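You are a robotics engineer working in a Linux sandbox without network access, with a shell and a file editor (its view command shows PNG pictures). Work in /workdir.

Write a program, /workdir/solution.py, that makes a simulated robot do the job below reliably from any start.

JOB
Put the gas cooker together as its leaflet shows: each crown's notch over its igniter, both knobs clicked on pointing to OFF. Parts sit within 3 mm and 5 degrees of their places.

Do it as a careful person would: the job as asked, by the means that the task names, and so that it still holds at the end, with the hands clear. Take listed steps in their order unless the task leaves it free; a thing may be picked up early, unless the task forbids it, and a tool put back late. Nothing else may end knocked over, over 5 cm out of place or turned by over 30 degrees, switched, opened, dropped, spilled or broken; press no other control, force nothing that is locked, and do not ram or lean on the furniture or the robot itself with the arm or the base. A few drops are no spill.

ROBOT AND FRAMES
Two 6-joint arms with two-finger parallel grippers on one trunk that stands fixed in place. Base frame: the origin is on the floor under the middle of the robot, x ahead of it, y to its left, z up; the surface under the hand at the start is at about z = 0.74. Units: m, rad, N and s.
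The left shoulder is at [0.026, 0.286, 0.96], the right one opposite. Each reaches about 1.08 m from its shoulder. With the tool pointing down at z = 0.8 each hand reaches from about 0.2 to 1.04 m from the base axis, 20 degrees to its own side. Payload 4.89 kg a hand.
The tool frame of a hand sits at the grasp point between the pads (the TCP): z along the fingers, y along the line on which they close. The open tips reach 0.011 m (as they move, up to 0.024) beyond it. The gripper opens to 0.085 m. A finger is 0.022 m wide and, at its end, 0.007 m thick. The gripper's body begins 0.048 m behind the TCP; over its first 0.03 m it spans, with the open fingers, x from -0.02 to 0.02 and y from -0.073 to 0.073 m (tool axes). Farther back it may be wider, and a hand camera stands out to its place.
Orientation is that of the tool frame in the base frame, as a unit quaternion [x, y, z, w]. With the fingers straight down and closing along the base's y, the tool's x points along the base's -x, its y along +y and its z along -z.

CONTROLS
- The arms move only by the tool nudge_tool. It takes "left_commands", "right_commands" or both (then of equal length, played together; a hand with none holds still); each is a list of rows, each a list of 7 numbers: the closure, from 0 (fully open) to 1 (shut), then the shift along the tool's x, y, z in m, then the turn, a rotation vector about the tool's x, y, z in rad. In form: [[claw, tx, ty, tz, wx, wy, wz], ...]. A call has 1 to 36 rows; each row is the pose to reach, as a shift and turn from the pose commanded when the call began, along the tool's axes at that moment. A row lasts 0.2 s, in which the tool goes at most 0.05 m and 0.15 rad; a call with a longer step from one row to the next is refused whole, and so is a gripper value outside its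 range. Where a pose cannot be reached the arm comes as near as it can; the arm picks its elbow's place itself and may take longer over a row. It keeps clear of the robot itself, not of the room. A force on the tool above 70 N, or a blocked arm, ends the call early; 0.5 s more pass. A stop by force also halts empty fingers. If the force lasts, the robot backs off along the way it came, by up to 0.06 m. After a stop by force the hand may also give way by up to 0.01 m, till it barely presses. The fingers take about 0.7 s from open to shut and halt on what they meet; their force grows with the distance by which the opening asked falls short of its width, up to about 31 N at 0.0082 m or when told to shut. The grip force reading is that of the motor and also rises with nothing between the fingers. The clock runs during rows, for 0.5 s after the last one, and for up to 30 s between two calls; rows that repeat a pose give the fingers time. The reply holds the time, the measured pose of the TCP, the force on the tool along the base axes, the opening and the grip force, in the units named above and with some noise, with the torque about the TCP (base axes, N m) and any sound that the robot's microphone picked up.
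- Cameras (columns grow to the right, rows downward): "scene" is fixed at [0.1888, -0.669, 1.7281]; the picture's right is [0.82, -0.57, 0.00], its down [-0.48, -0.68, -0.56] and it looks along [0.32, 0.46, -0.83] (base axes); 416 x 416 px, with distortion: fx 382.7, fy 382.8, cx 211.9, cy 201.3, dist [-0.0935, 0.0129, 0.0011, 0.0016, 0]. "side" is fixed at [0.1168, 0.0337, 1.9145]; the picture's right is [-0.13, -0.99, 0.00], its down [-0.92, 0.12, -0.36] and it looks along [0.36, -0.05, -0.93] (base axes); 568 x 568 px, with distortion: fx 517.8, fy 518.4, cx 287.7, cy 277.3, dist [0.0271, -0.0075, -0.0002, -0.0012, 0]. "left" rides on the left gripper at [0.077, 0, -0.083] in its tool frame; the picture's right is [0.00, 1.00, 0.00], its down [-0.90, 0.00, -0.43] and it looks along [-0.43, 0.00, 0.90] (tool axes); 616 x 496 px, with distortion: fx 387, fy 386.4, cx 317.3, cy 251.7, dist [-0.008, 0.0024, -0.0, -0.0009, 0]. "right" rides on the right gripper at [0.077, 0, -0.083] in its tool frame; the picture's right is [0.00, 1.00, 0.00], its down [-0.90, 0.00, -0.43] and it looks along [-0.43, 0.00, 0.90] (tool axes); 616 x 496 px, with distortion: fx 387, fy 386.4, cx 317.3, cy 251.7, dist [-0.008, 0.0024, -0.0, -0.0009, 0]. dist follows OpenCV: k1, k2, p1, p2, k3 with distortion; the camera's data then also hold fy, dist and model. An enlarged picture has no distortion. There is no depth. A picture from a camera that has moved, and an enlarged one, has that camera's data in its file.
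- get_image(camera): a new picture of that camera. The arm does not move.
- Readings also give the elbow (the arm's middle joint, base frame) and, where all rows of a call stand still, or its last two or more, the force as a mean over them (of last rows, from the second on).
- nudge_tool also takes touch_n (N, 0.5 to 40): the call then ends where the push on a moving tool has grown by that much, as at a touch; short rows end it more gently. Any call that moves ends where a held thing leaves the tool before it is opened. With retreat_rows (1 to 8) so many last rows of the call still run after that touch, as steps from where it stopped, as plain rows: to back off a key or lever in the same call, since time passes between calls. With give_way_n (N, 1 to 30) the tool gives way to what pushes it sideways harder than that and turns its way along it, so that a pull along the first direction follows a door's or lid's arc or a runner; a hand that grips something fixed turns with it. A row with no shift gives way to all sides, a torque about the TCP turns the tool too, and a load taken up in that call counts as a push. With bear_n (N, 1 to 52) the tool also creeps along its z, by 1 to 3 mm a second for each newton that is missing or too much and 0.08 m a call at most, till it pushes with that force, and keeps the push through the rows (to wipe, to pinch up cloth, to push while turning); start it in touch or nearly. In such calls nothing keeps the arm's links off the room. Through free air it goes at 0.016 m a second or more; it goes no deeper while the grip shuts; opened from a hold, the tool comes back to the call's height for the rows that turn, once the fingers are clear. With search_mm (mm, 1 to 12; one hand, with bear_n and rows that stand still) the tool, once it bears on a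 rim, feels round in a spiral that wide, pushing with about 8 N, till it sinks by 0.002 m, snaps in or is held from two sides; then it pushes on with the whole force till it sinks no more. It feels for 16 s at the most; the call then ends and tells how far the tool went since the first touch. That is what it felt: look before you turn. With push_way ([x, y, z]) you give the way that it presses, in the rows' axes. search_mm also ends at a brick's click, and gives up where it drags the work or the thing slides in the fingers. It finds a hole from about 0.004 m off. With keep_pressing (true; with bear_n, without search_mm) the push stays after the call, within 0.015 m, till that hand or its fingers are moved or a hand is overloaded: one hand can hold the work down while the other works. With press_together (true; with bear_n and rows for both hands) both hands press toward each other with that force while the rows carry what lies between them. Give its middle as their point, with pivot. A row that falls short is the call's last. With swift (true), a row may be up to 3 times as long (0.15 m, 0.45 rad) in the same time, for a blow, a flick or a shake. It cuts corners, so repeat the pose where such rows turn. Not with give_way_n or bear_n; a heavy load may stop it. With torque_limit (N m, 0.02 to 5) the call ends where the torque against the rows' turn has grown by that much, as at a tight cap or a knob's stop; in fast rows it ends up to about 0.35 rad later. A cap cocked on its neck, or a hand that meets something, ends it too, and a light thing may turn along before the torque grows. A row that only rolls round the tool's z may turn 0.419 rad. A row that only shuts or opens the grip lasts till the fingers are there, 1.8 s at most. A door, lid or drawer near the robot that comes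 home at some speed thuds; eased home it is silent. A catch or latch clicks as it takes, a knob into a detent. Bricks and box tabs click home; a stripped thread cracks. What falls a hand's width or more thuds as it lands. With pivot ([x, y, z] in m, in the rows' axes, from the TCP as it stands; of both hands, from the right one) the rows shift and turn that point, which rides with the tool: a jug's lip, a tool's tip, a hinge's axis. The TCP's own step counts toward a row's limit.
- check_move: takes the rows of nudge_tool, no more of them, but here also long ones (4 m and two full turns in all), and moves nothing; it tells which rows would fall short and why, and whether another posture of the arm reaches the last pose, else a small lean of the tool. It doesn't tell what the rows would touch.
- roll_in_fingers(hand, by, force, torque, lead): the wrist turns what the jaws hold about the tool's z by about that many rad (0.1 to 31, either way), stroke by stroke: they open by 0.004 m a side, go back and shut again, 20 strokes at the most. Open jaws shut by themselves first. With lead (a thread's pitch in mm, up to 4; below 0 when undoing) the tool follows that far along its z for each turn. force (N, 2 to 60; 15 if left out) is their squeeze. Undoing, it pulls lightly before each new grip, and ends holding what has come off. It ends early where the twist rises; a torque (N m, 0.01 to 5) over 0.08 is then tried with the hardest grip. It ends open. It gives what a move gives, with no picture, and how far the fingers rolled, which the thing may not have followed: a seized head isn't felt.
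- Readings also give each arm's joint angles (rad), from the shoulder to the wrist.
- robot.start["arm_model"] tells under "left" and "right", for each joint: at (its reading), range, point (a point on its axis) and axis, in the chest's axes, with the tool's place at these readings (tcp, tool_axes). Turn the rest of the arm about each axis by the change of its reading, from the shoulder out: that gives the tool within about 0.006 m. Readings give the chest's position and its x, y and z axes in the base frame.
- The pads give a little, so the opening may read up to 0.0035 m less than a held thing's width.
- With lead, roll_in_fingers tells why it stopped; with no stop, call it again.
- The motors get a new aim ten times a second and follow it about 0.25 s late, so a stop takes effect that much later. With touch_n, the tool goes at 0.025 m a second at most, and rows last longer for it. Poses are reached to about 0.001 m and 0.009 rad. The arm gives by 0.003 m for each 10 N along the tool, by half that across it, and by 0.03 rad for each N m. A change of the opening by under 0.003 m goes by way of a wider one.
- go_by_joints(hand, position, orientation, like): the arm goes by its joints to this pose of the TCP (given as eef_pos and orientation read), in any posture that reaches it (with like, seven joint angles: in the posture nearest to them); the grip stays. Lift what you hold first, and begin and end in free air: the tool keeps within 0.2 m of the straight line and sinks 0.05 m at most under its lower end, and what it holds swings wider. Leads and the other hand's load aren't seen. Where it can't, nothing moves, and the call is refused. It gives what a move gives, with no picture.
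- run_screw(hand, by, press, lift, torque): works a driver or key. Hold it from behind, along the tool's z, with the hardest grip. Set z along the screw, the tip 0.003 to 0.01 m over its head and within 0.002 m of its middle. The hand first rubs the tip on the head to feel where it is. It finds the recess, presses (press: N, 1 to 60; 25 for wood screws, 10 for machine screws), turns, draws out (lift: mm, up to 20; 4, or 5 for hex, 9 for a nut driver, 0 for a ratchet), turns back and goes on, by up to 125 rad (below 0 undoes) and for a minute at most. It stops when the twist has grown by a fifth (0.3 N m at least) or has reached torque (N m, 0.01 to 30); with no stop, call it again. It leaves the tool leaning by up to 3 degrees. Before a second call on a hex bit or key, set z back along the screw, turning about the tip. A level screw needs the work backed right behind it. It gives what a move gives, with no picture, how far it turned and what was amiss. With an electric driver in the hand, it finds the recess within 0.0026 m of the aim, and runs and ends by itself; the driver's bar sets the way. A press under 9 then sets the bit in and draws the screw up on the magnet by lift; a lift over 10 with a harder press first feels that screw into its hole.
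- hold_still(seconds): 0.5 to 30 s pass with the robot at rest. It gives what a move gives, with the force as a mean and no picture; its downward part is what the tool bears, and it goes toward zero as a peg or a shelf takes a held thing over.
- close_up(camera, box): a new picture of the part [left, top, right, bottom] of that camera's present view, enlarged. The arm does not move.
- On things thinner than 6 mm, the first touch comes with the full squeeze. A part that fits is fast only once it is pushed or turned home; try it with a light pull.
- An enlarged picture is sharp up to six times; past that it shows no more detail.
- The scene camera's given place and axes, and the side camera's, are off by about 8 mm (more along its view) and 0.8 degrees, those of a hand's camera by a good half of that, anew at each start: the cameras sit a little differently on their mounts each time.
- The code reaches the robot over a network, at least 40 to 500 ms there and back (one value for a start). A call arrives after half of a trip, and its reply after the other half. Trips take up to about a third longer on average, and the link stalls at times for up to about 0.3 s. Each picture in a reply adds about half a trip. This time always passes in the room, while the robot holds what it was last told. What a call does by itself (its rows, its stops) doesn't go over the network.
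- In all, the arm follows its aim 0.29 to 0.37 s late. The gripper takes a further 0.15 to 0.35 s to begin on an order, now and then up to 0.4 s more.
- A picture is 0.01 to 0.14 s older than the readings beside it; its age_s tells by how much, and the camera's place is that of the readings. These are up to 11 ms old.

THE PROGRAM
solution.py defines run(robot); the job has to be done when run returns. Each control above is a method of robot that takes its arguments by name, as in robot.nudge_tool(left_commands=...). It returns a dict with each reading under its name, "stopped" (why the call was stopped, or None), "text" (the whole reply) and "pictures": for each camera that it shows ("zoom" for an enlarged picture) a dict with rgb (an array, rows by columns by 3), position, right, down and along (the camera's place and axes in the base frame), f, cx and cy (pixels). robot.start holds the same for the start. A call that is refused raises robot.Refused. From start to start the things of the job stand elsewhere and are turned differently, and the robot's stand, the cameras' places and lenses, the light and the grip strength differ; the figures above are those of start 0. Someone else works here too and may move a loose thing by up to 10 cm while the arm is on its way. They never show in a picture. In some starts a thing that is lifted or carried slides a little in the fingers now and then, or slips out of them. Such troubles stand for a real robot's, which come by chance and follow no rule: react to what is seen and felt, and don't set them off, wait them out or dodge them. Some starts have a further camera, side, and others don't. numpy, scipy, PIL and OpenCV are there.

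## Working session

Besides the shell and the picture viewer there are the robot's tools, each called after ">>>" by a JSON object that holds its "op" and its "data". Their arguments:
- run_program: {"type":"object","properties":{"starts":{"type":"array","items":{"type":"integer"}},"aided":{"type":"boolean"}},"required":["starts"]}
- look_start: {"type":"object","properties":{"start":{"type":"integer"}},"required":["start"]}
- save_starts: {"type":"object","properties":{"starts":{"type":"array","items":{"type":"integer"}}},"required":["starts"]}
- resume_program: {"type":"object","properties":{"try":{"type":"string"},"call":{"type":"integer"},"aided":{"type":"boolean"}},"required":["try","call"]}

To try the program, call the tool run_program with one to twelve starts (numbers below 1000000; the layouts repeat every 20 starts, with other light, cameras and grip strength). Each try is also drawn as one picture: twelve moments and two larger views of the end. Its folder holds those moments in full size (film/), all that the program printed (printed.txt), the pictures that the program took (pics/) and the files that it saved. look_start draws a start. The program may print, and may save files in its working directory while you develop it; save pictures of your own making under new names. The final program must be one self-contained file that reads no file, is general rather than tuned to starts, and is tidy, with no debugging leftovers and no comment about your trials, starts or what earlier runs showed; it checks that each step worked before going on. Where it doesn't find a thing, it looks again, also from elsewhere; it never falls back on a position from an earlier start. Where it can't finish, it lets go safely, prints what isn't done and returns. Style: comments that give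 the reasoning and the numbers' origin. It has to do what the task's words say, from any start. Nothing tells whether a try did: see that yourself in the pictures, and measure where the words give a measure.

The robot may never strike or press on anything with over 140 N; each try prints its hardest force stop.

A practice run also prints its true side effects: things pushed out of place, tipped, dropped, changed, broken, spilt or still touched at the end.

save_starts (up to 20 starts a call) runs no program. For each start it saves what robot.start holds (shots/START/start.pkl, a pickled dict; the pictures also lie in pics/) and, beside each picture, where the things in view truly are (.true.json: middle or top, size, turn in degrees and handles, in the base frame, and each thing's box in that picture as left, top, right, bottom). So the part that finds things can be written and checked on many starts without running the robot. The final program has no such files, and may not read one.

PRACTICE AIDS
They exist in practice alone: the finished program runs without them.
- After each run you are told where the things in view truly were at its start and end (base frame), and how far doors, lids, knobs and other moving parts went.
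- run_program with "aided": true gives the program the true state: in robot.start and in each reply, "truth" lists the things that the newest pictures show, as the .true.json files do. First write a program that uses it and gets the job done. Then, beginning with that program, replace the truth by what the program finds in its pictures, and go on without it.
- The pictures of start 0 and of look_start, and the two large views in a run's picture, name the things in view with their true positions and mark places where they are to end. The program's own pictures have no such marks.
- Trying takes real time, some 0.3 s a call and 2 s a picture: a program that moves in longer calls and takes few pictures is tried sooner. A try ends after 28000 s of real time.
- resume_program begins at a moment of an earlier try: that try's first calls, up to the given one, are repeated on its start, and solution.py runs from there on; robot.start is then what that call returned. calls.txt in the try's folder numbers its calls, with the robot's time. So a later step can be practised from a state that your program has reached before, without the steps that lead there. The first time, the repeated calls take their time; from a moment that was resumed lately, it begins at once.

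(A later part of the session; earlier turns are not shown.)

```bash
cd /workdir && wc -l src/* devtail.py && cat mk.sh && cat src/a_geometry.py src/b_shapes.py
```

```text
  105 src/a_geometry.py
  144 src/b_shapes.py
  240 src/c_view.py
  186 src/d_find.py
  123 src/e_hand.py
  124 src/f_plan.py
  334 src/g_job.py
   78 devtail.py
 1334 total
#!/bin/bash
cd /workdir; cat src/*.py devtail.py > solution.py; python3 -m py_compile solution.py && wc -l solution.py
import functools
import itertools

import cv2
import numpy as np
from scipy import ndimage, optimize
from scipy.spatial.transform import Rotation

MM = 0.001
DEG = np.pi / 180
X, Y, Z = np.eye(3)
TABLE = 0.74  # the stated height of the work surface; only a first guess, till the cooker is measured


# ---------------------------------------------------------------------------
# Poses (4 x 4 matrices) and point sets
# ---------------------------------------------------------------------------

def frame(axes=None, origin=(0, 0, 0)):
    pose = np.eye(4)
    if axes is not None:
        pose[:3, :3] = axes
    pose[:3, 3] = origin
    return pose


def shift(vector):
    return frame(None, vector)


def turn(rotation_vector):
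    return frame(cv2.Rodrigues(np.asarray(rotation_vector, float))[0])


def turned(pose, rotation_vector, about=None):
    """The pose turned about a point (its own origin if none is given), in base axes."""
    about = pose[:3, 3] if about is None else np.asarray(about)
    return shift(about) @ turn(rotation_vector) @ shift(-about) @ pose


def inverse(pose):
    return frame(pose[:3, :3].T, -pose[:3, :3].T @ pose[:3, 3])


def apply(pose, points):
    return np.asarray(points) @ pose[:3, :3].T + pose[:3, 3]


def rotation_vector(axes):
    return Rotation.from_matrix(axes).as_rotvec()


def swing(start, end):
    """The shortest rotation that takes one unit vector to another."""
    axis = np.cross(start, end)
    sine = np.linalg.norm(axis)
    angle = np.arctan2(sine, np.dot(start, end))
    return axis / sine * angle if sine > 1e-9 else X * angle


def norm(vector):
    return np.linalg.norm(vector, axis=-1)


def wrap(angle, period=2 * np.pi):
    return (angle + period / 2) % period - period / 2


def tilt_of(pose):
    return np.arccos(np.clip(pose[2, 2], -1, 1))


def yaw_of(pose):
    return np.arctan2(pose[1, 0], pose[0, 0])


def heading(angle):
    return np.stack([np.cos(angle), np.sin(angle), np.zeros_like(angle)], axis=-1)


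def circle(radius, z, count=48):
    return radius * heading(np.arange(count) * 2 * np.pi / count) + z * Z


def line(start, end, count):
    """Evenly spaced points between two ends given in mm."""
    return np.linspace(start, end, count) * MM


def lathe(*profile, count=48):
    """Corner points of a solid of revolution, from (radius, height) pairs in mm."""
    return np.vstack([circle(r * MM, z * MM, count) for r, z in profile])


def block(xs, ys, zs):
    """Corner points of a box, from its spans in mm."""
    return np.array(list(itertools.product(xs, ys, zs))) * MM


def rod(start, end, radius):
    """Corner points of a round wire with rounded ends, all in mm."""
    start, end = np.array(start) * MM, np.array(end) * MM
    length = norm(end - start) / MM
    ends = [(radius, 0), (0.7 * radius, -0.7 * radius), (radius, length), (0.7 * radius, length + 0.7 * radius)]
    return apply(shift(start) @ turn(swing(Z, (end - start) / norm(end - start))), lathe(*ends, count=16))


# ---------------------------------------------------------------------------
# The parts, the cooker and the gripper. All sizes (mm) were measured in
# enlarged pictures from a calibrated hand camera. A part's origin lies on its
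# axis, level with its lowest point, and its z points up when it is fitted.
# ---------------------------------------------------------------------------

class Shape:
    """What is known of one type of thing.

    hulls: convex pieces; their common outline is looked for with the edge test named by cue.
    sketch: for the rough search, a feature map's name, points that show it and points that do not.
    marks: further edges, as (points, tangents, side they are seen from, cue).
    pointer: points along the notch or stripe, which lies on x, and the step to the ground beside it.
    period: the turn about z after which it looks the same; 0 if it is round.
    """

    def __init__(self, kind, name, width, hulls, cue, sketch, marks=(), pointer=None, period=0.0):
        self.kind, self.name, self.width, self.hulls, self.cue = kind, name, width * MM, hulls, cue
        self.feature, self.on, self.off = sketch
        self.marks, self.pointer, self.period = marks, pointer, period
        self.corners = np.vstack(hulls)
        self.height = self.corners[:, 2].max()
        self.middle = Z * self.height / 2


def ring(radius, z, side, cue):
    points = circle(radius * MM, z * MM, 72)
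    return points, np.cross(Z, points), side, cue


def stroke(start, end, side, cue):
    return line(start, end, 8), np.tile(np.subtract(end, start) * MM, (8, 1)), side, cue


def fourfold(pieces):
    return [apply(turn(Z * k * np.pi / 2), piece) for k in range(4) for piece in pieces]


def pan_shape(name, burner):
    rim, hole = burner + 26, burner + 1.6
    marks = [ring(rim, 16, 1, 'any'), ring(rim - 3.3, 16, 1, 'any'), ring(rim - 9, 3, 1, 'any'), ring(hole, 3, 1, 'any'),
             ring(rim - 7, 0, -1, 'any'), ring(hole, 0, -1, 'any')]
    sketch = 'edge', lathe((rim - 1, 16), (rim - 9, 3), (hole, 3)), lathe((rim + 8, 16), (hole + 8, 3), (hole - 8, 3))
    return Shape('pan', name + ' drip pan', 2 * rim, [lathe((rim - 7, 0), (rim, 16))], 'any', sketch, marks)


def crown_shape(name, burner):
    hub, half = burner - 8, 11.5 * DEG
    marks = [ring(burner, 24, 1, 'any'), ring(hub, 24, 1, 'hub'), ring(hub, 10, -1, 'hub')]
    for angle, span in ((half, (hub + 1.5, burner - 1.5)), (-half, (burner - 1.5, hub + 1.5))):
        ends = np.outer(span, heading(angle))
        marks += [stroke(*(ends + 24 * Z), 1, 'brass'), stroke(*(ends + 10 * Z), -1, 'brass')]
    sketch = 'brass', lathe((burner - 5, 20), (burner - 3, 20)), lathe((burner + 9, 20), (hub - 7, 24))
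    pointer = line((hub + 2, 0, 24), (burner - 2, 0, 24), 5), 1.7 * half * burner * MM * Y
    return Shape('crown', name + ' crown', 2 * burner, [lathe((burner, 10), (burner, 24))], 'brass', sketch, marks,
                 pointer, 2 * np.pi)


def cap_shape(name, burner):
    rim, spigot = burner + 1, burner - 17.5
    hulls = [lathe((rim, 8), (rim, 13.7), (0.7 * rim, 15.2), (0.3 * rim, 16)), lathe((spigot - 1, 0), (spigot, 1.5), (spigot, 8))]
    # The glossy side mirrors the ground, so the face's own edge is often the clearer one.
    marks = [ring(rim, 13.7, 1, 'any'), ring(rim, 8, -1, 'any')]
    sketch = 'dark', lathe((0.4 * rim, 14), (rim - 8, 14), (rim - 4, 14)), lathe((rim + 6, 12), (rim + 9, 12))
    return Shape('cap', name + ' cap', 2 * rim, hulls, 'dark', sketch, marks)


def grid_shape():
    wires = [((68, -68, 30), (68, 68, 30)), ((68, 68, 2), (68, 68, 30)), ((68, 0, 30), (63, 0, 52)), ((63, 0, 52), (28, 0, 52))]
    on = fourfold([line((68, -68, 30), (68, 68, 30), 24), line((63, 0, 52), (28, 0, 52), 3)])
    off = fourfold([line((x, -55, 30), (x, 55, 30), 12) for x in (57, 79)])
    return Shape('grid', 'grid', 142, fourfold([rod(*ends, 2.75) for ends in wires]), 'dark',
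                 ('wire', np.vstack(on), np.vstack(off)), period=np.pi / 2)


def knob_shape():
    ridge = np.vstack([block((-16.5, 16.5), (-4, 4), (15, 27)), block((-15.5, 15.5), (-5, 5), (15, 27.5))])
    marks = [stroke((3, y, 28), (13.5, y, 28), 1, 'any') for y in (-1.6, 1.6)]
    sketch = 'dark', lathe((10, 16), (14, 16)), lathe((26, 12), (29, 12))
    pointer = line((4, 0, 28), (13, 0, 28), 7), 3.8 * MM * Y
    return Shape('knob', 'knob', 36, [lathe((18, 0), (18, 15), (17, 16)), ridge], 'dark', sketch, marks, pointer, 2 * np.pi)


BURNER_RADIUS = {'large': 29, 'small': 23}
PANS = {size: pan_shape(size, r) for size, r in BURNER_RADIUS.items()}
CROWNS = {size: crown_shape(size, r) for size, r in BURNER_RADIUS.items()}
CAPS = {size: cap_shape(size, r) for size, r in BURNER_RADIUS.items()}
GRID, KNOB = grid_shape(), knob_shape()

# The cooker's origin lies on its top plate midway between the burners; x points
# from the knobs to the burners (the way to OFF) and y to the large burner.
BURNER_AT = {'large': np.array([0, 92, 0]) * MM, 'small': np.array([0, -92, 0]) * MM}
SPINDLE_OFFSET = np.array([-125, 0, 0]) * MM
PLATE_HEIGHT = 62 * MM
BODY = np.array([(-160, 90), (-188, 188)]) * MM
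SOCKETS = np.array([at + corner for at in BURNER_AT.values() for corner in block((-68, 68), (-68, 68), (0,))])
SOCKET = Shape('socket', 'socket', 18, [lathe((9, 0), (9, 7), count=32)], 'dark',
               ('dark', lathe((3, 5), (6, 5), count=8), lathe((18, 5), count=16)))
COOKER = Shape('cooker', 'cooker', 376, [SOCKET.corners + at for at in SOCKETS], 'dark',
               ('dark', *(np.vstack([points + at for at in SOCKETS]) for points in (SOCKET.on, SOCKET.off))), period=np.pi)

# The tool with its fingers straight down, and the hand camera's stated place (it leans 25.5 degrees toward them).
DOWN = turn(Y * np.pi)
CAMERA_LEAN = np.arcsin(0.4305)
CAMERA_ON_TOOL = shift((0.077, 0, -0.083)) @ turn(-Y * CAMERA_LEAN) @ turn(Z * np.pi / 2)
FULL_OPENING = 85 * MM


def cooker_hulls():
    """The body with its gas inlet, and all that stands on it."""
    hulls = [block(BODY[0] / MM, BODY[1] / MM, (-62, 0)), block((90, 112), (-188, 0), (-62, -25))]
    hulls += COOKER.hulls
    for size, at in BURNER_AT.items():
        radius = BURNER_RADIUS[size]
        hulls += [lathe((radius, 0), (radius, 22)) + at, lathe((2, 22), (2, 34), count=8) + at - (radius - 4.5) * MM * X,
                  lathe((8.5, 0), (4, 17), count=8) + at + SPINDLE_OFFSET]
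    return hulls


def finger_reach(opening):
    """How far the tips stand beyond the TCP. The fingers swing on 57.5 mm links,
    which gives the stated 11 mm when open and 24 mm when shut."""
    return (np.sqrt(57.5 ** 2 - (opening / MM / 2 - 5.5) ** 2) - 33) * MM


def gripper_hulls(opening):
    """Convex pieces round the fingers and their links, in the tool frame."""
    half, tip = opening / MM / 2, finger_reach(opening) / MM
    one = [block((-11, 11), (half, half + 7), (tip - 38, tip)),
           np.vstack([block((-8, 8), (half + 7, half + 13), (tip - 5,)), block((-8, 8), (half + 7, half + 17), (tip - 14, tip - 40))]),
           np.vstack([block((-14, 14), (half + 2, half + 22), (tip - 39, tip - 52)), block((-14, 14), (half + 36,), (tip - 50, tip - 60))]),
           np.vstack([block((-20, 20), (half + 2, half + 20), (tip - 46,)), block((-20, 20), (5, 70), (-85,))])]
    return one + [piece * [1, -1, 1] for piece in one]


@functools.lru_cache(64)
def hand_points(opening):
    """Points all over the gripper, its camera and its flange, for collision checks."""
    hulls = gripper_hulls(opening) + [block((20, 105), (-30, 30), (-125, -68)), lathe((45, -85), (45, -200), count=6)]
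    shares = np.linspace(0, 1, 5)[:, None, None]
    pairs = [np.triu_indices(len(hull), 1) for hull in hulls]
    return np.vstack([(shares * hull[a] + (1 - shares) * hull[b]).reshape(-1, 3) for hull, (a, b) in zip(hulls, pairs)])
```

```bash
cd /workdir && cat src/c_view.py src/d_find.py
```

```text
# ---------------------------------------------------------------------------
# Pictures, and fitting shapes to their edges
# ---------------------------------------------------------------------------

def lightness(rgb):
    """Low only on black things: the blue boards count as light even in shadow."""
    return rgb.max(axis=-1) + 1.5 * np.maximum(rgb[..., 2] - rgb[..., 0], 0)


def brassiness(rgb):
    """About 0.5 on brass, under 0.25 on the cream plate and the table."""
    return np.maximum(np.minimum(rgb[..., 0], rgb[..., 1]) - rgb[..., 2], 0) / (rgb.max(axis=-1) + 12)


# How well the colours just inside and outside an edge suit each type of edge; 1 is certain.
CUES = {'dark': lambda inner, outer: np.log((lightness(outer) + 8) / (lightness(inner) + 8)) / 0.6,
        'brass': lambda inner, outer: (brassiness(inner) - np.maximum(brassiness(outer), 0.1)) / 0.2,
        'hub': lambda inner, outer: (brassiness(outer) - np.maximum(brassiness(inner), 0.1)) / 0.2,
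        'any': lambda inner, outer: norm(outer - inner) / (norm(outer + inner) / 2 + 40) / 0.25}


class View:
    """A hand camera's picture, freed of distortion, with the place it was taken from."""

    def __init__(self, picture, tool, mount, opening):
        self.tool, self.nominal = tool, tool @ CAMERA_ON_TOOL
        self.focal = np.array([picture['f'], picture.get('fy', picture['f'])])
        self.centre = np.array([picture['cx'], picture['cy']])
        self.opening = opening
        rgb = np.asarray(picture['rgb'], np.float32)
        self.size = np.array(rgb.shape[1::-1])
        if 'dist' in picture:
            lens = np.diag([*self.focal, 1.0])
            lens[:2, 2] = self.centre
            maps = cv2.initUndistortRectifyMap(lens, np.asarray(picture['dist'], float), None, lens,
                                               rgb.shape[1::-1], cv2.CV_32FC1)
            rgb = cv2.remap(rgb, *maps, cv2.INTER_LINEAR, borderMode=cv2.BORDER_REPLICATE)
        self.rgb = cv2.GaussianBlur(rgb, (0, 0), 0.6)
        self.features = {}
        self.set_mount(mount)

    def set_mount(self, mount):
        """Take in how the camera truly sits (a pose in its stated frame), and mask the fingers."""
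        self.pose = self.nominal @ mount
        self.eye = self.pose[:3, 3]
        self.hidden = np.zeros(self.size[::-1], np.uint8)
        self.cover(self.hidden, [apply(self.tool, piece) for piece in gripper_hulls(self.opening)])
        self.hidden = cv2.dilate(self.hidden, np.ones((7, 7), np.uint8))
        self.hidden[:3] = self.hidden[-3:] = self.hidden[:, :3] = self.hidden[:, -3:] = 1

    def cover(self, mask, hulls):
        for hull in hulls:
            outline = cv2.convexHull(np.clip(self.project(hull), -2000, 2000).astype(np.float32))
            cv2.fillConvexPoly(mask, np.round(outline * 16).astype(np.int32), 1, shift=4)

    def local(self, points, pose=None):
        pose = self.pose if pose is None else pose
        return (np.asarray(points) - pose[:3, 3]) @ pose[:3, :3]

    def project(self, points, pose=None):
        local = self.local(points, pose)
        return local[..., :2] / np.maximum(local[..., 2:], 0.01) * self.focal + self.centre

    def scale(self, point):
        """Pixels to the metre at a point."""
        return self.focal[0] / max(self.local(point)[2], 0.01)

    def ray(self, pixels):
        flat = (np.asarray(pixels) - self.centre) / self.focal
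        return np.concatenate([flat, np.ones_like(flat[..., :1])], axis=-1) @ self.pose[:3, :3].T

    def on_level(self, pixels, z):
        ray = self.ray(pixels)
        return self.eye + ray * (z - self.eye[2]) / np.minimum(ray[..., 2:], -0.05)

    def lookup(self, mask, pixels):
        at = np.clip(np.round(pixels).astype(int), 0, self.size - 1)
        return mask[at[..., 1], at[..., 0]]

    def sees(self, points):
        return self.lookup(self.hidden, self.project(points)) == 0

    def sample(self, pixels):
        pixels = np.asarray(pixels, np.float32)
        grid = pixels.reshape(-1, pixels.shape[-2], 2)
        colours = cv2.remap(self.rgb, grid, None, cv2.INTER_LINEAR, borderMode=cv2.BORDER_REPLICATE)
        return colours.reshape(*pixels.shape[:-1], 3)

    def colours(self, points):
        return self.sample(self.project(points))

    def feature(self, name):
        """A map, from 0 to 1, of dark patches, dark wires, brass or edges."""
        if name not in self.features:
            if name == 'brass':
                level = (brassiness(self.rgb) - 0.25) / 0.15
            elif name == 'edge':
                soft = np.log(cv2.GaussianBlur(self.rgb, (0, 0), 0.8) + 30)
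                level = norm(np.hypot(*np.gradient(soft, axis=(0, 1)))) / 0.06 - 0.3
            else:
                # Dark against its surroundings: closing wipes out what is narrower than a cap, or a wire.
                span = (0.075 if name == 'dark' else 0.012) * self.focal[0] / max(self.eye[2] - TABLE - 0.05, 0.1)
                light = lightness(self.rgb) + 8
                around = cv2.morphologyEx(light, cv2.MORPH_CLOSE, np.ones((int(span) | 1,) * 2, np.uint8))
                level = np.log(around / light) / 0.6 - 0.3
            self.features[name] = np.clip(level, 0, 1).astype(np.float32)
        return self.features[name]


def outline_of(view, points, spacing):
    """Evenly spaced points on the outline of a convex piece, and the outward normals in the picture."""
    pixels = view.project(points)
    order = cv2.convexHull(pixels.astype(np.float32), returnPoints=False).ravel()
    order = np.append(order, order[0])
    steps = np.diff(pixels[order], axis=0)
    lengths = norm(steps) + 1e-9
    ends = np.cumsum(lengths)
    along = np.linspace(0, ends[-1], int(np.clip(ends[-1] / spacing, 12, 200)), endpoint=False)
    edge = np.searchsorted(ends, along, side='right')
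    left = ((ends[edge] - along) / lengths[edge])[:, None]
    normals = steps[edge, ::-1] * [1, -1] / lengths[edge, None]
    return left * points[order[edge]] + (1 - left) * points[order[edge + 1]], normals


def contours(shape, pose, view, blocked=None):
    """The edges a thing would show: a list of (cue, points, normals), and the share of them in sight."""
    hulls = [apply(pose, hull) for hull in shape.hulls]
    covered = np.zeros_like(view.hidden)
    if len(hulls) > 1:
        view.cover(covered, hulls)
    points, normals = map(np.vstack, zip(*(outline_of(view, hull, 4.0) for hull in hulls)))
    free = view.lookup(covered, view.project(points) + 2.5 * normals) == 0
    edges = [(shape.cue, points[free], normals[free])]
    eye = apply(inverse(pose), view.eye)
    for points, tangents, side, cue in shape.marks:
        z = points[0, 2]
        if side * (eye[2] - z) < 0.2 * norm(eye):
            continue
        if cue == 'brass' and np.cross(tangents[0], Z) @ eye > 0.1 * norm(tangents[0]) * norm(eye):
            continue    # this wall of the notch is in sight, and as yellow as the face beside it
        if shape.kind == 'pan' and 0 < z < shape.height:
            # The floor shows only where the line of sight passes inside the rim.
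            at_rim = points + (eye - points) * (shape.height - z) / (eye[2] - z)
            inside = norm(at_rim[:, :2]) < shape.width / 2 - 4 * MM
            points, tangents = points[inside], tangents[inside]
        along = view.project(apply(pose, points + 0.01 * tangents)) - view.project(apply(pose, points))
        edges.append((cue, apply(pose, points), -side * along[:, ::-1] * [1, -1] / (norm(along)[:, None] + 1e-12)))
    hidden = view.hidden if blocked is None else view.hidden | blocked
    shown = []
    for cue, points, normals in edges:
        keep = view.lookup(hidden, view.project(points)) == 0
        if keep.any():
            shown.append((cue, points[keep], normals[keep]))
    return shown, sum(len(e[1]) for e in shown) / max(sum(len(e[1]) for e in edges), 1)


def match_edges(view, cue, points, normals, reach):
    """Look along each normal for the best edge within reach (pixels); give its offset and quality."""
    steps = np.arange(-np.ceil(reach) - 2, np.ceil(reach) + 2.1, 0.5)
    profile = view.sample(view.project(points)[:, None] + steps[None, :, None] * normals[:, None])
    # Blur mixes light, not picture values: undo the gamma, or dark things come out too small.
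    light = (profile / 255) ** 2
    slope = norm(light[:, 2:] - light[:, :-2])
    before, peak, after = slope[:, 2:-4], slope[:, 3:-3], slope[:, 4:-2]
    quality = np.clip(CUES[cue](profile[:, :-8], profile[:, 8:]), 0, None)
    # A true edge holds much of the contrast in its steepest pixel; a soft shadow or grain does not.
    quality *= (peak >= before) & (peak > after) & (peak > 0.22 * norm(light[:, 8:] - light[:, :-8]))
    steps = steps[4:-4]
    merit = np.tanh(0.7 * quality) * np.sqrt(norm(profile[:, 5:-3] - profile[:, 3:-5])) / (1 + (steps / reach) ** 2)
    best = np.arange(len(points)), merit.argmax(axis=1)
    bend = np.minimum(before[best] - 2 * peak[best] + after[best], -1e-9)
    return steps[best[1]] + 0.25 * np.clip((before[best] - after[best]) / bend, -1, 1), np.minimum(quality[best], 1)


def gather(shape, pose, view, reach, blocked=None):
    """All edge matches of a thing in a view: points, normals, offsets, qualities; and the share in sight."""
    edges, share = contours(shape, pose, view, blocked)
    if not edges:
        return None, 0.0
    reach = np.clip(reach * view.scale(pose[:3, 3]), 1.5, 40)
    rows = [(points, normals, *match_edges(view, cue, points, normals, reach)) for cue, points, normals in edges]
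    return [np.concatenate(column) for column in zip(*rows)], share


FREE = (0.05, 0.05, 0.05, 1.0, 1.0, 1.0)
LEVEL = (0.05, 0.05, 0.05, 1e-5, 1e-5, 1.0)
NEAR = (0.004, 0.004, 0.004, 0.1, 0.1, 0.2)
IN_HAND = (0.006, 0.006, 0.006, 0.2, 0.2, 0.2)


def fit(shape, pose, views, reaches, spread=FREE, blocked=None):
    """Move a thing till its edges lie on the pictures' edges.

    reaches: how far (mm) to look for edges in each round.
    spread: how far it may plausibly lie from the given pose (x, y, z in m, then turns in rad).
    blocked: for each view, a mask of what other things hide.
    """
    prior = np.diag(np.asarray(spread, float) ** -2.0)
    moved = np.zeros(6)
    for reach in reaches:
        centre = apply(pose, shape.middle)
        rows, offsets, qualities, widths = [], [], [], []
        for view, mask in zip(views, blocked or [None] * len(views)):
            found, _ = gather(shape, pose, view, reach * MM, mask)
            if found is None:
                continue
            points, normals, offset, quality = found
            local = view.local(points)
            across = normals * view.focal / local[:, 2:]
            pull = np.column_stack([across, -(across * local[:, :2]).sum(axis=1) / local[:, 2]]) @ view.pose[:3, :3].T
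            rows.append(np.hstack([pull, np.cross(points - centre, pull)]))
            offsets.append(offset)
            qualities.append(quality)
            widths.append(np.full(len(offset), max(0.3 * reach * MM * view.scale(centre), 0.5)))
        if not rows:
            break
        rows, offsets, qualities, widths = map(np.concatenate, (rows, offsets, qualities, widths))
        # A round thing's turn about its own axis cannot be seen, so it is held still.
        damping = np.zeros((6, 6))
        damping[3:, 3:] = np.outer(pose[:3, 2], pose[:3, 2]) * (0 if shape.period else 1e8)
        damping += np.diag([1e3] * 3 + [3.0] * 3)
        step = np.zeros(6)
        for slack in (3, 1.5, 1, 1):
            weights = qualities / (1 + ((offsets - rows @ step) / (slack * widths)) ** 2) ** 2 / (4 * widths ** 2)
            weighted = rows.T * weights
            step = np.linalg.solve(weighted @ rows + prior + damping, weighted @ offsets - prior @ moved)
        pose = shift(step[:3]) @ turned(pose, step[3:], centre)
        moved += step
    return pose


def agreement(shape, pose, view, blocked=None):
    """The share (0 to 1) of a thing's edges in sight that the picture bears out, and the share in sight."""
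    found, share = gather(shape, pose, view, 0.8 * MM, blocked)
    if found is None:
        return 0.0, 0.0
    slack = max(0.4 * MM * view.scale(pose[:3, 3]), 1.0)
    return float(np.mean(found[3] * np.exp(-0.5 * (found[2] / slack) ** 2))), share


# ---------------------------------------------------------------------------
# Finding things
# ---------------------------------------------------------------------------

def sweep(shape, views, level, count):
    """The likeliest places of a thing standing upright at a level: a list of (score, pose)."""
    cell = 2 * MM if shape.width < 0.2 else 4 * MM
    height = level + np.median(shape.on[:, 2])
    corners = np.vstack([view.eye + np.clip(view.on_level(view.size * [(0, 0), (0, 1), (1, 0), (1, 1)], height) - view.eye, -0.4, 0.4)
                         for view in views])
    xs, ys = (np.arange(corners[:, k].min(), corners[:, k].max(), cell) for k in (0, 1))
    ground = xs[None, :, None] * X + ys[:, None, None] * Y + height * Z
    total = sights = np.zeros(ground.shape[:2], np.float32)
    for view in views:
        pixels = view.project(ground).astype(np.float32)
        soft = cv2.GaussianBlur(view.feature(shape.feature), (0, 0), 0.7 * cell * view.focal[0] / max(view.eye[2] - height, 0.1))
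        seen = view.lookup(view.hidden, pixels) == 0
        total, sights = total + cv2.remap(soft, pixels, None, cv2.INTER_LINEAR) * seen, sights + seen
    plan = total / np.maximum(sights, 1)
    # Turning steps that move the outermost point by about 6 mm.
    turns = [0.0] if shape.period in (0, 2 * np.pi) else np.arange(0, shape.period, 12 * MM / shape.width)
    half = int(norm(shape.off[:, :2]).max() / cell) + 2
    scores = []
    for angle in turns:
        kernel = np.zeros((2 * half + 1,) * 2, np.float32)
        for points, sign in ((shape.on, 1), (shape.off, -1)):
            at = np.round(apply(turn(Z * angle), points) / cell).astype(int) + half
            np.add.at(kernel, (at[:, 1], at[:, 0]), sign / len(points))
        scores.append(cv2.filter2D(plan, -1, kernel, borderType=cv2.BORDER_CONSTANT))
    best, which = np.max(scores, axis=0), np.argmax(scores, axis=0)
    found = []
    for _ in range(count):
        row, column = np.unravel_index(best.argmax(), best.shape)
        found.append((best[row, column], shift([*ground[row, column, :2], level]) @ turn(Z * turns[which[row, column]])))
        cv2.circle(best, (int(column), int(row)), int(0.3 * shape.width / cell), -1, -1)
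    return found


def point_the_way(shape, pose, views):
    """Turn a crown or knob so that x runs along its notch or stripe; also give how clearly that shows."""
    points, aside = shape.pointer
    if pose[2, 2] < 0 and shape.kind == 'crown':
        points = points - 14 * MM * Z
    angles = np.arange(0, 2 * np.pi, 3 * DEG)
    turns = Rotation.from_rotvec(angles[:, None] * Z).as_matrix()
    total, count = np.zeros(len(angles)), np.zeros(len(angles))
    for view in views:
        values, seen = [], True
        for offset in (0, -1, 1):
            places = apply(pose, np.einsum('aij,pj->api', turns, points + offset * aside))
            colours = view.colours(places)
            # The stripe is lighter than the ridge beside it; the notch is less yellow than the ring.
            signal = lightness(colours) if shape.kind == 'knob' else 1 / (4 + brassiness(colours) * lightness(colours))
            values.append(np.log(signal + 8 * (shape.kind == 'knob')))
            seen = seen & view.sees(places)
        contrast = np.clip(values[0] - np.maximum(values[1], values[2]), -1, 1.5)
        total += (contrast * seen).mean(axis=1)
        count += seen.mean(axis=1)
    clarity = ndimage.gaussian_filter1d(total / np.maximum(count, 0.7), 1.5, mode='wrap')
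    return pose @ turn(Z * angles[clarity.argmax()]), clarity.max()


def support(shape, pose, views, blocked=None):
    """How well the views together bear a pose out (0 to 1), and how many whole sights of it that rests on."""
    found = np.array([agreement(shape, pose, view, mask) for view, mask in zip(views, blocked or [None] * len(views))])
    return (found[:, 0] @ found[:, 1]) / max(found[:, 1].sum(), 0.3), found[:, 1].sum()


def settle(shape, pose, views, reach=6, spread=FREE, blocked=None):
    """Fit a thing from a guess within about reach (mm); give its support and pose."""
    reaches = [r for r in (9, 6, 4, 3, 2) if r <= reach]
    pose = fit(shape, pose, views, reaches, spread, blocked)
    if shape.pointer:
        pointed, clarity = point_the_way(shape, pose, views)
        if clarity > 0.25 and (reach > 3 or pointed[:3, 0] @ pose[:3, 0] < np.cos(10 * DEG)):
            pose = pointed
    pose = fit(shape, pose, views, (2, 1.5, 1, 0.7, 0.7), spread, blocked)
    return support(shape, pose, views, blocked)[0], pose


def examine(shape, guess, views, blocked=None):
    """Fit a thing found by the rough search, both level and tipped; give its support and pose."""
    level = settle(shape, guess, views, 6, LEVEL, blocked)
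    trials = [settle(shape, level[1], views, 4, FREE, blocked)]
    if 0.25 < max(level[0], trials[0][0]) < 0.6 and shape.width < 0.07:
        centre = apply(level[1], shape.middle)
        trials += [settle(shape, turned(level[1], axis * 28 * DEG, centre), views, 4, FREE, blocked)
                   for axis in heading(np.arange(5) * 72 * DEG)]
    tipped = max(trials, key=lambda trial: trial[0])
    # A shadow's edge can pass for a small tilt, so a tilt has to be clearly the better account.
    return tipped if tipped[0] > level[0] + (0.1 if shape.kind == 'cap' else 0.03) else level


def sight_sockets(cooker, view, reach, blocked=None):
    """The sockets that show clearly: their middles on the cooker, and in the picture."""
    points, pixels = [], []
    for at in SOCKETS:
        pose = cooker @ shift(at)
        if not view.sees(apply(pose, SOCKET.middle)):
            continue
        pose = fit(SOCKET, pose, [view], [r for r in (9, 6, 4, 2, 1, 1) if r <= reach], (1, 1, 1e-3, 1e-5, 1e-5, 1e-5), [blocked])
        match, share = agreement(SOCKET, pose, view, blocked)
        if match > 0.55 and share > 0.75:
            points.append(at + SOCKET.middle)
            pixels.append(view.project(apply(pose, SOCKET.middle)))
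    return np.reshape(points, (-1, 3)), np.reshape(pixels, (-1, 2))


def calibrate(cooker, views):
    """Find a hand camera's true mount together with the cooker's pose, from the sockets seen in several views.

    Gives the mount, the cooker's pose and the mean miss in pixels (None if too few sockets show).
    """
    def unpack(values):
        return shift(values[:3]) @ turn(values[3:6]), shift(values[6:9]) @ turned(cooker, Z * values[9])

    def misses(values):
        mount, pose = unpack(values)
        rows = [view.project(apply(pose, points), view.nominal @ mount) - pixels
                for view, (points, pixels) in zip(views, sights)]
        # The mount is stated to be off by about 5 mm and half a degree; a miss is about 0.3 px.
        return np.concatenate([np.concatenate(rows).ravel(), 0.3 * values[:3] / 0.005, 0.3 * values[3:6] / 0.01])

    values = np.zeros(10)
    for reach in (9, 4, 2):
        sights = [sight_sockets(unpack(values)[1], view, reach) for view in views]
        if sum(len(points) >= 3 for points, _ in sights) < 3:
            return np.eye(4), cooker, None
        values = optimize.least_squares(misses, values, loss='soft_l1', f_scale=0.5, x_scale=0.01).x
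        for view in views:
            view.set_mount(unpack(values)[0])
    return *unpack(values), np.abs(misses(values)[:-6]).mean()


def face_cooker(cooker, views):
    """The sockets look the same after half a turn; the brass spindles tell which side is the front."""
    def brass_on_spindles(pose):
        spindles = apply(pose, [at + SPINDLE_OFFSET + Z * z * MM for at in BURNER_AT.values() for z in (8, 11, 14)])
        return sum((view.lookup(view.feature('brass'), view.project(spindles)) * view.sees(spindles)).sum() for view in views)
    return max((cooker, cooker @ turn(Z * np.pi)), key=brass_on_spindles)


def over_cooker(cooker, points, margin=0.0):
    x, y, _ = apply(inverse(cooker), points).T
    return (x > BODY[0][0] - margin) & (x < BODY[0][1] + margin) & (np.abs(y) < BODY[1][1] + margin)


def candidates(shape, views, cooker, near=None, within=np.inf):
    """Places where a part may lie, on the table or on the cooker: a list of (belief, pose), best first."""
    table = cooker[2, 3] - PLATE_HEIGHT
    seeds = []
    for view in views:
        for level, on_top in ((table + 5 * MM, False), (cooker[2, 3] + 8 * MM, True)):
            seeds += [seed for seed in sweep(shape, [view], level, 6) if over_cooker(cooker, seed[1][:3, 3]) == on_top
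                      and (near is None or norm(seed[1][:2, 3] - near[:2]) < within)]
    seeds.sort(key=lambda seed: -seed[0])
    tried, found = [], []
    for score, guess in seeds:
        if score < 0.55 * seeds[0][0] or len(tried) >= 12:
            break
        if any(norm(guess[:3, 3] - place) < 0.012 for place in tried):
            continue
        tried.append(guess[:3, 3])
        middle = apply(guess, shape.middle)
        seeing = [view for view in views if view.sees(apply(guess, shape.on)).mean() > 0.5]
        seeing = sorted(seeing, key=lambda view: norm(view.eye - middle))[:3]
        if seeing:
            pose = examine(shape, guess, seeing)[1]
            found.append((belief(shape, pose, seeing, cooker), pose))
    found.sort(key=lambda candidate: -candidate[0])
    return [(sure, pose) for k, (sure, pose) in enumerate(found)
            if all(norm(pose[:3, 3] - better[:3, 3]) > shape.width / 3 for _, better in found[:k])]


def belief(shape, pose, views, cooker):
    """How sure it is (0 to 1) that this part lies there: by its edges, its pointer and its height."""
    match, sights = support(shape, pose, views)
    if shape.pointer:
        match *= np.clip(0.5 + point_the_way(shape, pose, views)[1], 0.5, 1)
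    lowest = apply(pose, shape.corners)[:, 2].min() - cooker[2, 3]
    highest_rest = 0.06 if over_cooker(cooker, pose[:3, 3], shape.width / 2) else 0.02 - PLATE_HEIGHT
    lowest_rest = 0 if over_cooker(cooker, pose[:3, 3], -shape.width / 2) else -PLATE_HEIGHT
    astray = max(lowest - highest_rest, lowest_rest - lowest, 0)
    return match * min(0.6 + 0.25 * sights, 1) * np.exp(-(astray / 0.015) ** 2)
```

```bash
cd /workdir && cat src/e_hand.py src/f_plan.py
```

```text
# ---------------------------------------------------------------------------
# Moving a hand
# ---------------------------------------------------------------------------

class Trouble(Exception):
    """A step did not go as meant; the part is looked for and tried again."""


class Dropped(Trouble):
    """The part has left the fingers."""


class Hand:
    """One arm with its gripper and camera. The newest readings are shared by both hands."""

    def __init__(self, robot, readings, name):
        self.robot, self.readings, self.name = robot, readings, name
        self.side = 1 if name == 'left' else -1
        self.closure = 0.0
        self.mount = np.eye(4)
        self.cooker = None      # the cooker's pose as this hand measures it
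        self.load = None        # (shape, pose in the tool frame) of what it holds
        # The arm is of the common six-joint type with three parallel joints; its lengths come from the model.
        model = robot.start['arm_model'][name]
        point = np.array(model['point']) + robot.start['chest position']
        across = np.array(model['axis'][1])

        def in_plane(vector):
            return norm(vector - across * (vector @ across))

        self.base = point[0]
        self.offset = (point[6] - point[0]) @ across
        self.span = in_plane(point[3] - point[1]) + in_plane(point[4] - point[3])
        self.knuckle = abs((point[6] - point[4]) @ model['axis'][5])
        self.flange = abs(np.subtract(model['tcp'], model['point'][5]) @ model['axis'][6])
        self.roll_limit = model['range'][6][1]

    def reading(self, key):
        return self.readings[f'{self.name}_{key}']

    @property
    def pose(self):
        return frame(Rotation.from_quat(self.reading('orientation')).as_matrix(), self.reading('eef_pos'))

    @property
    def opening(self):
        return max(self.reading('gripper_width'), 0.0)

    def posture(self, tool):
        """For a tool pose: the arm's bearing, the last joint's angle, the share of the arm's
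        full stretch that it takes, and the middles of the three wrist joints."""
        wrist = tool[:3, 3] - self.flange * tool[:3, 2]
        out = wrist - self.base
        bearing = np.arctan2(out[1], out[0]) - np.arcsin(np.clip(self.offset / norm(out[:2]), -1, 1))
        across = heading(bearing + np.pi / 2)
        ahead = np.cross(tool[:3, 2], across)
        ahead /= norm(ahead) + 1e-9
        roll = np.arctan2(ahead @ tool[:3, 1], -ahead @ tool[:3, 0])
        second = wrist - self.knuckle * ahead
        first = second - self.offset * across
        return bearing, -roll, norm(first - self.base) / self.span, np.array([wrist, second, first])

    def split(self, tool):
        """A tool's orientation as a lean from straight down and a turn about the vertical. The turn
        is counted the way the last joint has to go, so that a path never runs into that joint's stop."""
        lean = swing(-Z, tool[:3, 2])
        twist = yaw_of(turn(-lean) @ tool @ inverse(DOWN))
        bearing, roll = self.posture(tool)[:2]
        return lean, bearing + roll + wrap(twist - bearing - roll)

    def between(self, start, end, shares):
        """Tool poses on the way from one to another; what is held goes in a straight line."""
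        pivot = apply(self.load[1], self.load[0].middle) if self.load else np.zeros(3)
        first, last = ([*apply(tool, pivot), *np.hstack(self.split(tool))] for tool in (start, end))
        steps = [np.add(first, share * np.subtract(last, first)) for share in shares]
        return [shift(step[:3]) @ turn(step[3:6]) @ turn(Z * step[6]) @ DOWN @ shift(-pivot) for step in steps]

    def play(self, poses, **options):
        """Send one call of rows, one for each pose. Gives why it stopped, or None."""
        back = inverse(self.pose)
        rows = [[float(value) for value in (self.closure, *(back @ pose)[:3, 3], *rotation_vector((back @ pose)[:3, :3]))]
                for pose in poses]
        self.readings.update(self.robot.nudge_tool(**{self.name + '_commands': rows}, **options))
        stopped = self.readings['stopped']
        if self.load and ('left the tool' in (stopped or '') or self.opening < 1.5 * MM):
            self.load = None
            raise Dropped('it slipped out of the fingers')
        return stopped

    def move(self, *targets, step=0.04, **options):
        """Go through tool poses in rows of at most step (m). Gives why it stopped, or None."""
        poses = []
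        for start, end in zip((self.pose,) + targets, targets):
            fine = self.between(start, end, np.linspace(0, 1, 9))
            legs = [inverse(a) @ b for a, b in zip(fine, fine[1:])]
            # A row may turn 0.15 rad; gentler rows turn less as well.
            rows = 8 * max(max(norm(leg[:3, 3]) / step, norm(rotation_vector(leg[:3, :3])) / min(0.13, 5 * step)) for leg in legs)
            poses += self.between(start, end, np.linspace(0, 1, int(rows) + 2)[1:])
        # Two rows at rest let the arm settle, so that the reading also holds for a picture.
        poses += poses[-1:] * 2
        while poses:
            # A call takes 36 rows, and a rotation vector is only unique below half a turn.
            turns = [norm(rotation_vector(self.pose[:3, :3].T @ pose[:3, :3])) for pose in poses[:36]]
            count = next((k for k, angle in enumerate(turns) if angle > 2.9), len(turns))
            stopped = self.play(poses[:count], **options)
            poses = poses[count:]
            if stopped:
                return stopped
            if poses and norm(poses[0][:3, 3] - self.pose[:3, 3]) > 0.049:
                return 'it fell short'
        return None

    def open_to(self, opening):
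        """Set the fingers while standing still; 0 grips with full force."""
        self.closure = float(np.clip(1 - opening / FULL_OPENING, 0, 1))
        self.play([self.pose] * 3)

    def look(self):
        """A picture, placed by the pose reading: that is truer than the place the picture comes with."""
        picture = self.robot.get_image(camera=self.name)['pictures'][self.name]
        return View(picture, self.pose, self.mount, self.opening)


# ---------------------------------------------------------------------------
# Choosing grips and paths
# ---------------------------------------------------------------------------

BOARD = 8 * MM


class Terrain:
    """How high things stand over each spot of the table."""

    CELL, CORNER = 2 * MM, np.array([0.0, -1.0])

    def __init__(self, table, hulls):
        self.table = table
        heights = np.full((1000, 650), table, np.float32)
        for hull in sorted(hulls, key=lambda hull: hull[:, 2].max()):
            outline = cv2.convexHull(np.round((hull[:, :2] - self.CORNER) / self.CELL).astype(np.int32))
            cv2.fillConvexPoly(heights, outline, float(max(hull[:, 2].max(), table)))
        self.tight = cv2.dilate(heights, np.ones((3, 3), np.uint8))
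        # With 10 mm to spare all round, and as if there were a board everywhere.
        self.roomy = np.maximum(cv2.dilate(heights, cv2.getStructuringElement(cv2.MORPH_ELLIPSE, (11, 11))), table + BOARD)

    def depth(self, points, heights):
        """How far the deepest point is under a height map; below zero it is clear by that much."""
        at = np.clip(np.round((points[:, :2] - self.CORNER) / self.CELL).astype(int), 0, np.array(heights.shape[::-1]) - 1)
        return float((heights[at[:, 1], at[:, 0]] - points[:, 2]).max())


class Grip:
    """A way to hold a part: the tool's pose in the part's frame, the width it closes on,
    the opening to approach and let go with, and how much worse than the best way it is."""

    def __init__(self, tip, axes, width, spare, penalty=0.0):
        self.width, self.opening, self.penalty = width * MM, min((width + spare) * MM, FULL_OPENING), penalty
        self.tool = shift(np.asarray(tip) * MM) @ axes @ shift(-Z * finger_reach(self.width))


def grips_for(shape):
    """All the grips that suit a part. The finger tips' places are given in mm."""
    width = shape.width / MM
    spins = [turn(Z * angle) for angle in np.arange(0, 360, 10) * DEG]
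    if shape.kind == 'pan':
        # Wider than the gripper opens, so its 3.5 mm wall is pinched, with the fingers at the wall's slant.
        return [Grip(apply(spin, (width / 2 - 6.6, 0, 6)), spin @ turn(Y * 21 * DEG) @ roll @ DOWN, 3.5, 9.5)
                for spin in spins for roll in (spins[9], spins[27])]
    if shape.kind == 'crown':
        # The tips stay above the ring's lower edge, and the fingers leave the notch in sight.
        return [Grip((0, 0, 12.5), spin @ DOWN, width, 16, abs(spin[1, 0]) + 0.3 * (spin[0, 0] < 0)) for spin in spins]
    if shape.kind == 'cap':
        return [Grip((0, 0, 7.3), spin @ DOWN, width, 16) for spin in spins]
    if shape.kind == 'grid':
        # By a pan support, as near the middle as the cap allows; best with the camera over the middle.
        return [Grip(apply(spin, (45, 0, 41)), spin @ roll @ DOWN, 5.5, 18, penalty)
                for spin in spins[::9] for roll, penalty in ((spins[0], 0), (spins[18], 3))]
    # The ridge lines a knob up between the pads; round the base will do where the ridge is out of reach.
    return ([Grip((0, 0, 17.5), spin @ DOWN, 10, 16) for spin in spins[::18]]
            + [Grip((0, 0, 7), spin @ DOWN, width, 14, 4) for spin in spins])


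def look_alikes(shape, pose):
    """The poses in which a part is fitted equally well."""
    return [pose @ turn(Z * angle) for angle in np.arange(0, 2 * np.pi - 0.01, shape.period or 15 * DEG)]


def awkwardness(hand, tool, points, terrain):
    """The cost of a tool pose: under 1 if it is easy, over 20 if the hand would hit something or cannot get there."""
    _, roll, stretch, joints = hand.posture(tool)
    points = apply(tool, points)
    cost = 0.1 * roll ** 2 + 100 * max(abs(roll) - hand.roll_limit + 0.5, 0) ** 2
    # Folded to under 0.18 of its stretch, the arm meets its own shoulder.
    cost += 4000 * max(0.26 - stretch, stretch - 0.9, 0) ** 2
    cost += 20 * np.clip(terrain.depth(points, terrain.tight) / (4 * MM), 0, 5)
    cost += 2 * np.clip(terrain.depth(points, terrain.roomy) / (10 * MM) + 0.5, 0, 1)
    # The table ends about 0.65 m to each side of the cooker, where a wall may stand, and the leaflet
    # leans back from about 0.21 m behind its middle. The wrist's housings are 0.06 m in radius.
    middle = apply(hand.cooker, BODY.mean(axis=1).tolist() + [0])
    cost += 400 * max(np.abs(joints[:, 1] - middle[1]).max() + 0.06 - 0.60, 0)
    behind = points[:, 0] - middle[0] - 0.20 - 0.7 * (points[:, 2] - terrain.table)
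    return cost + 200 * max(behind[np.abs(points[:, 1] - middle[1]) < 0.26].max(initial=0), 0)


def best_placing(hand, shape, held, goal, points, terrain):
    """The least awkward of a goal's look-alikes for a part held so: (cost, pose of the part)."""
    return min(((awkwardness(hand, pose @ inverse(held), points, terrain), pose) for pose in look_alikes(shape, goal)),
               key=lambda option: option[0])


def choose_grip(hand, shape, pose, goal, terrain):
    """The grip that is least awkward both where the part lies and where it goes: (cost, grip)."""
    options = []
    for grip in grips_for(shape):
        points = hand_points(grip.opening)
        cost = awkwardness(hand, pose @ grip.tool, points, terrain) + grip.penalty
        # The tips come lower as they shut.
        cost += 20 * np.clip(terrain.table + MM - apply(pose @ grip.tool, hand_points(grip.width))[:, 2].min(), 0, 1) / (4 * MM)
        if shape.period:
            cost += best_placing(hand, shape, inverse(grip.tool), goal, points, terrain)[0]
        options.append((cost, grip))
    return min(options, key=lambda option: option[0])


def route(hand, target, terrain):
    """Tool poses that lead to a target: up, across no higher than needed, and down."""
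    start, points = hand.pose, hand_points(max(hand.opening, (1 - hand.closure) * FULL_OPENING))
    if hand.load:
        shape, held = hand.load
        points = np.vstack([points, apply(held, np.vstack([shape.corners, shape.on]))])
    path = hand.between(start, target, np.linspace(0, 1, 40))
    lifts = np.array([terrain.depth(apply(pose, points), terrain.roomy) + 10 * MM for pose in path])
    if lifts.max() <= 0:
        return (target,)
    level = max(pose[2, 3] + lift for pose, lift in zip(path, lifts) if lift > 0)
    # Swinging about the held part moves the tool off a level line; allow for that too.
    ends = [shift(Z * max(level - pose[2, 3], 0)) @ pose for pose in (start, target)]
    extra = max(terrain.depth(apply(pose, points), terrain.roomy) + 8 * MM for pose in hand.between(*ends, np.linspace(0, 1, 40)))
    return *(shift(Z * max(extra, 0)) @ pose for pose in ends), target


def camera_pose(eye, pitch, yaw=0.0):
    """The tool pose that puts the camera at a point, looking pitch ahead of straight down."""
    axes = turn(Z * yaw) @ turn(Y * (CAMERA_LEAN - pitch)) @ DOWN
    return shift(eye) @ axes @ shift(-CAMERA_ON_TOOL[:3, 3])
```

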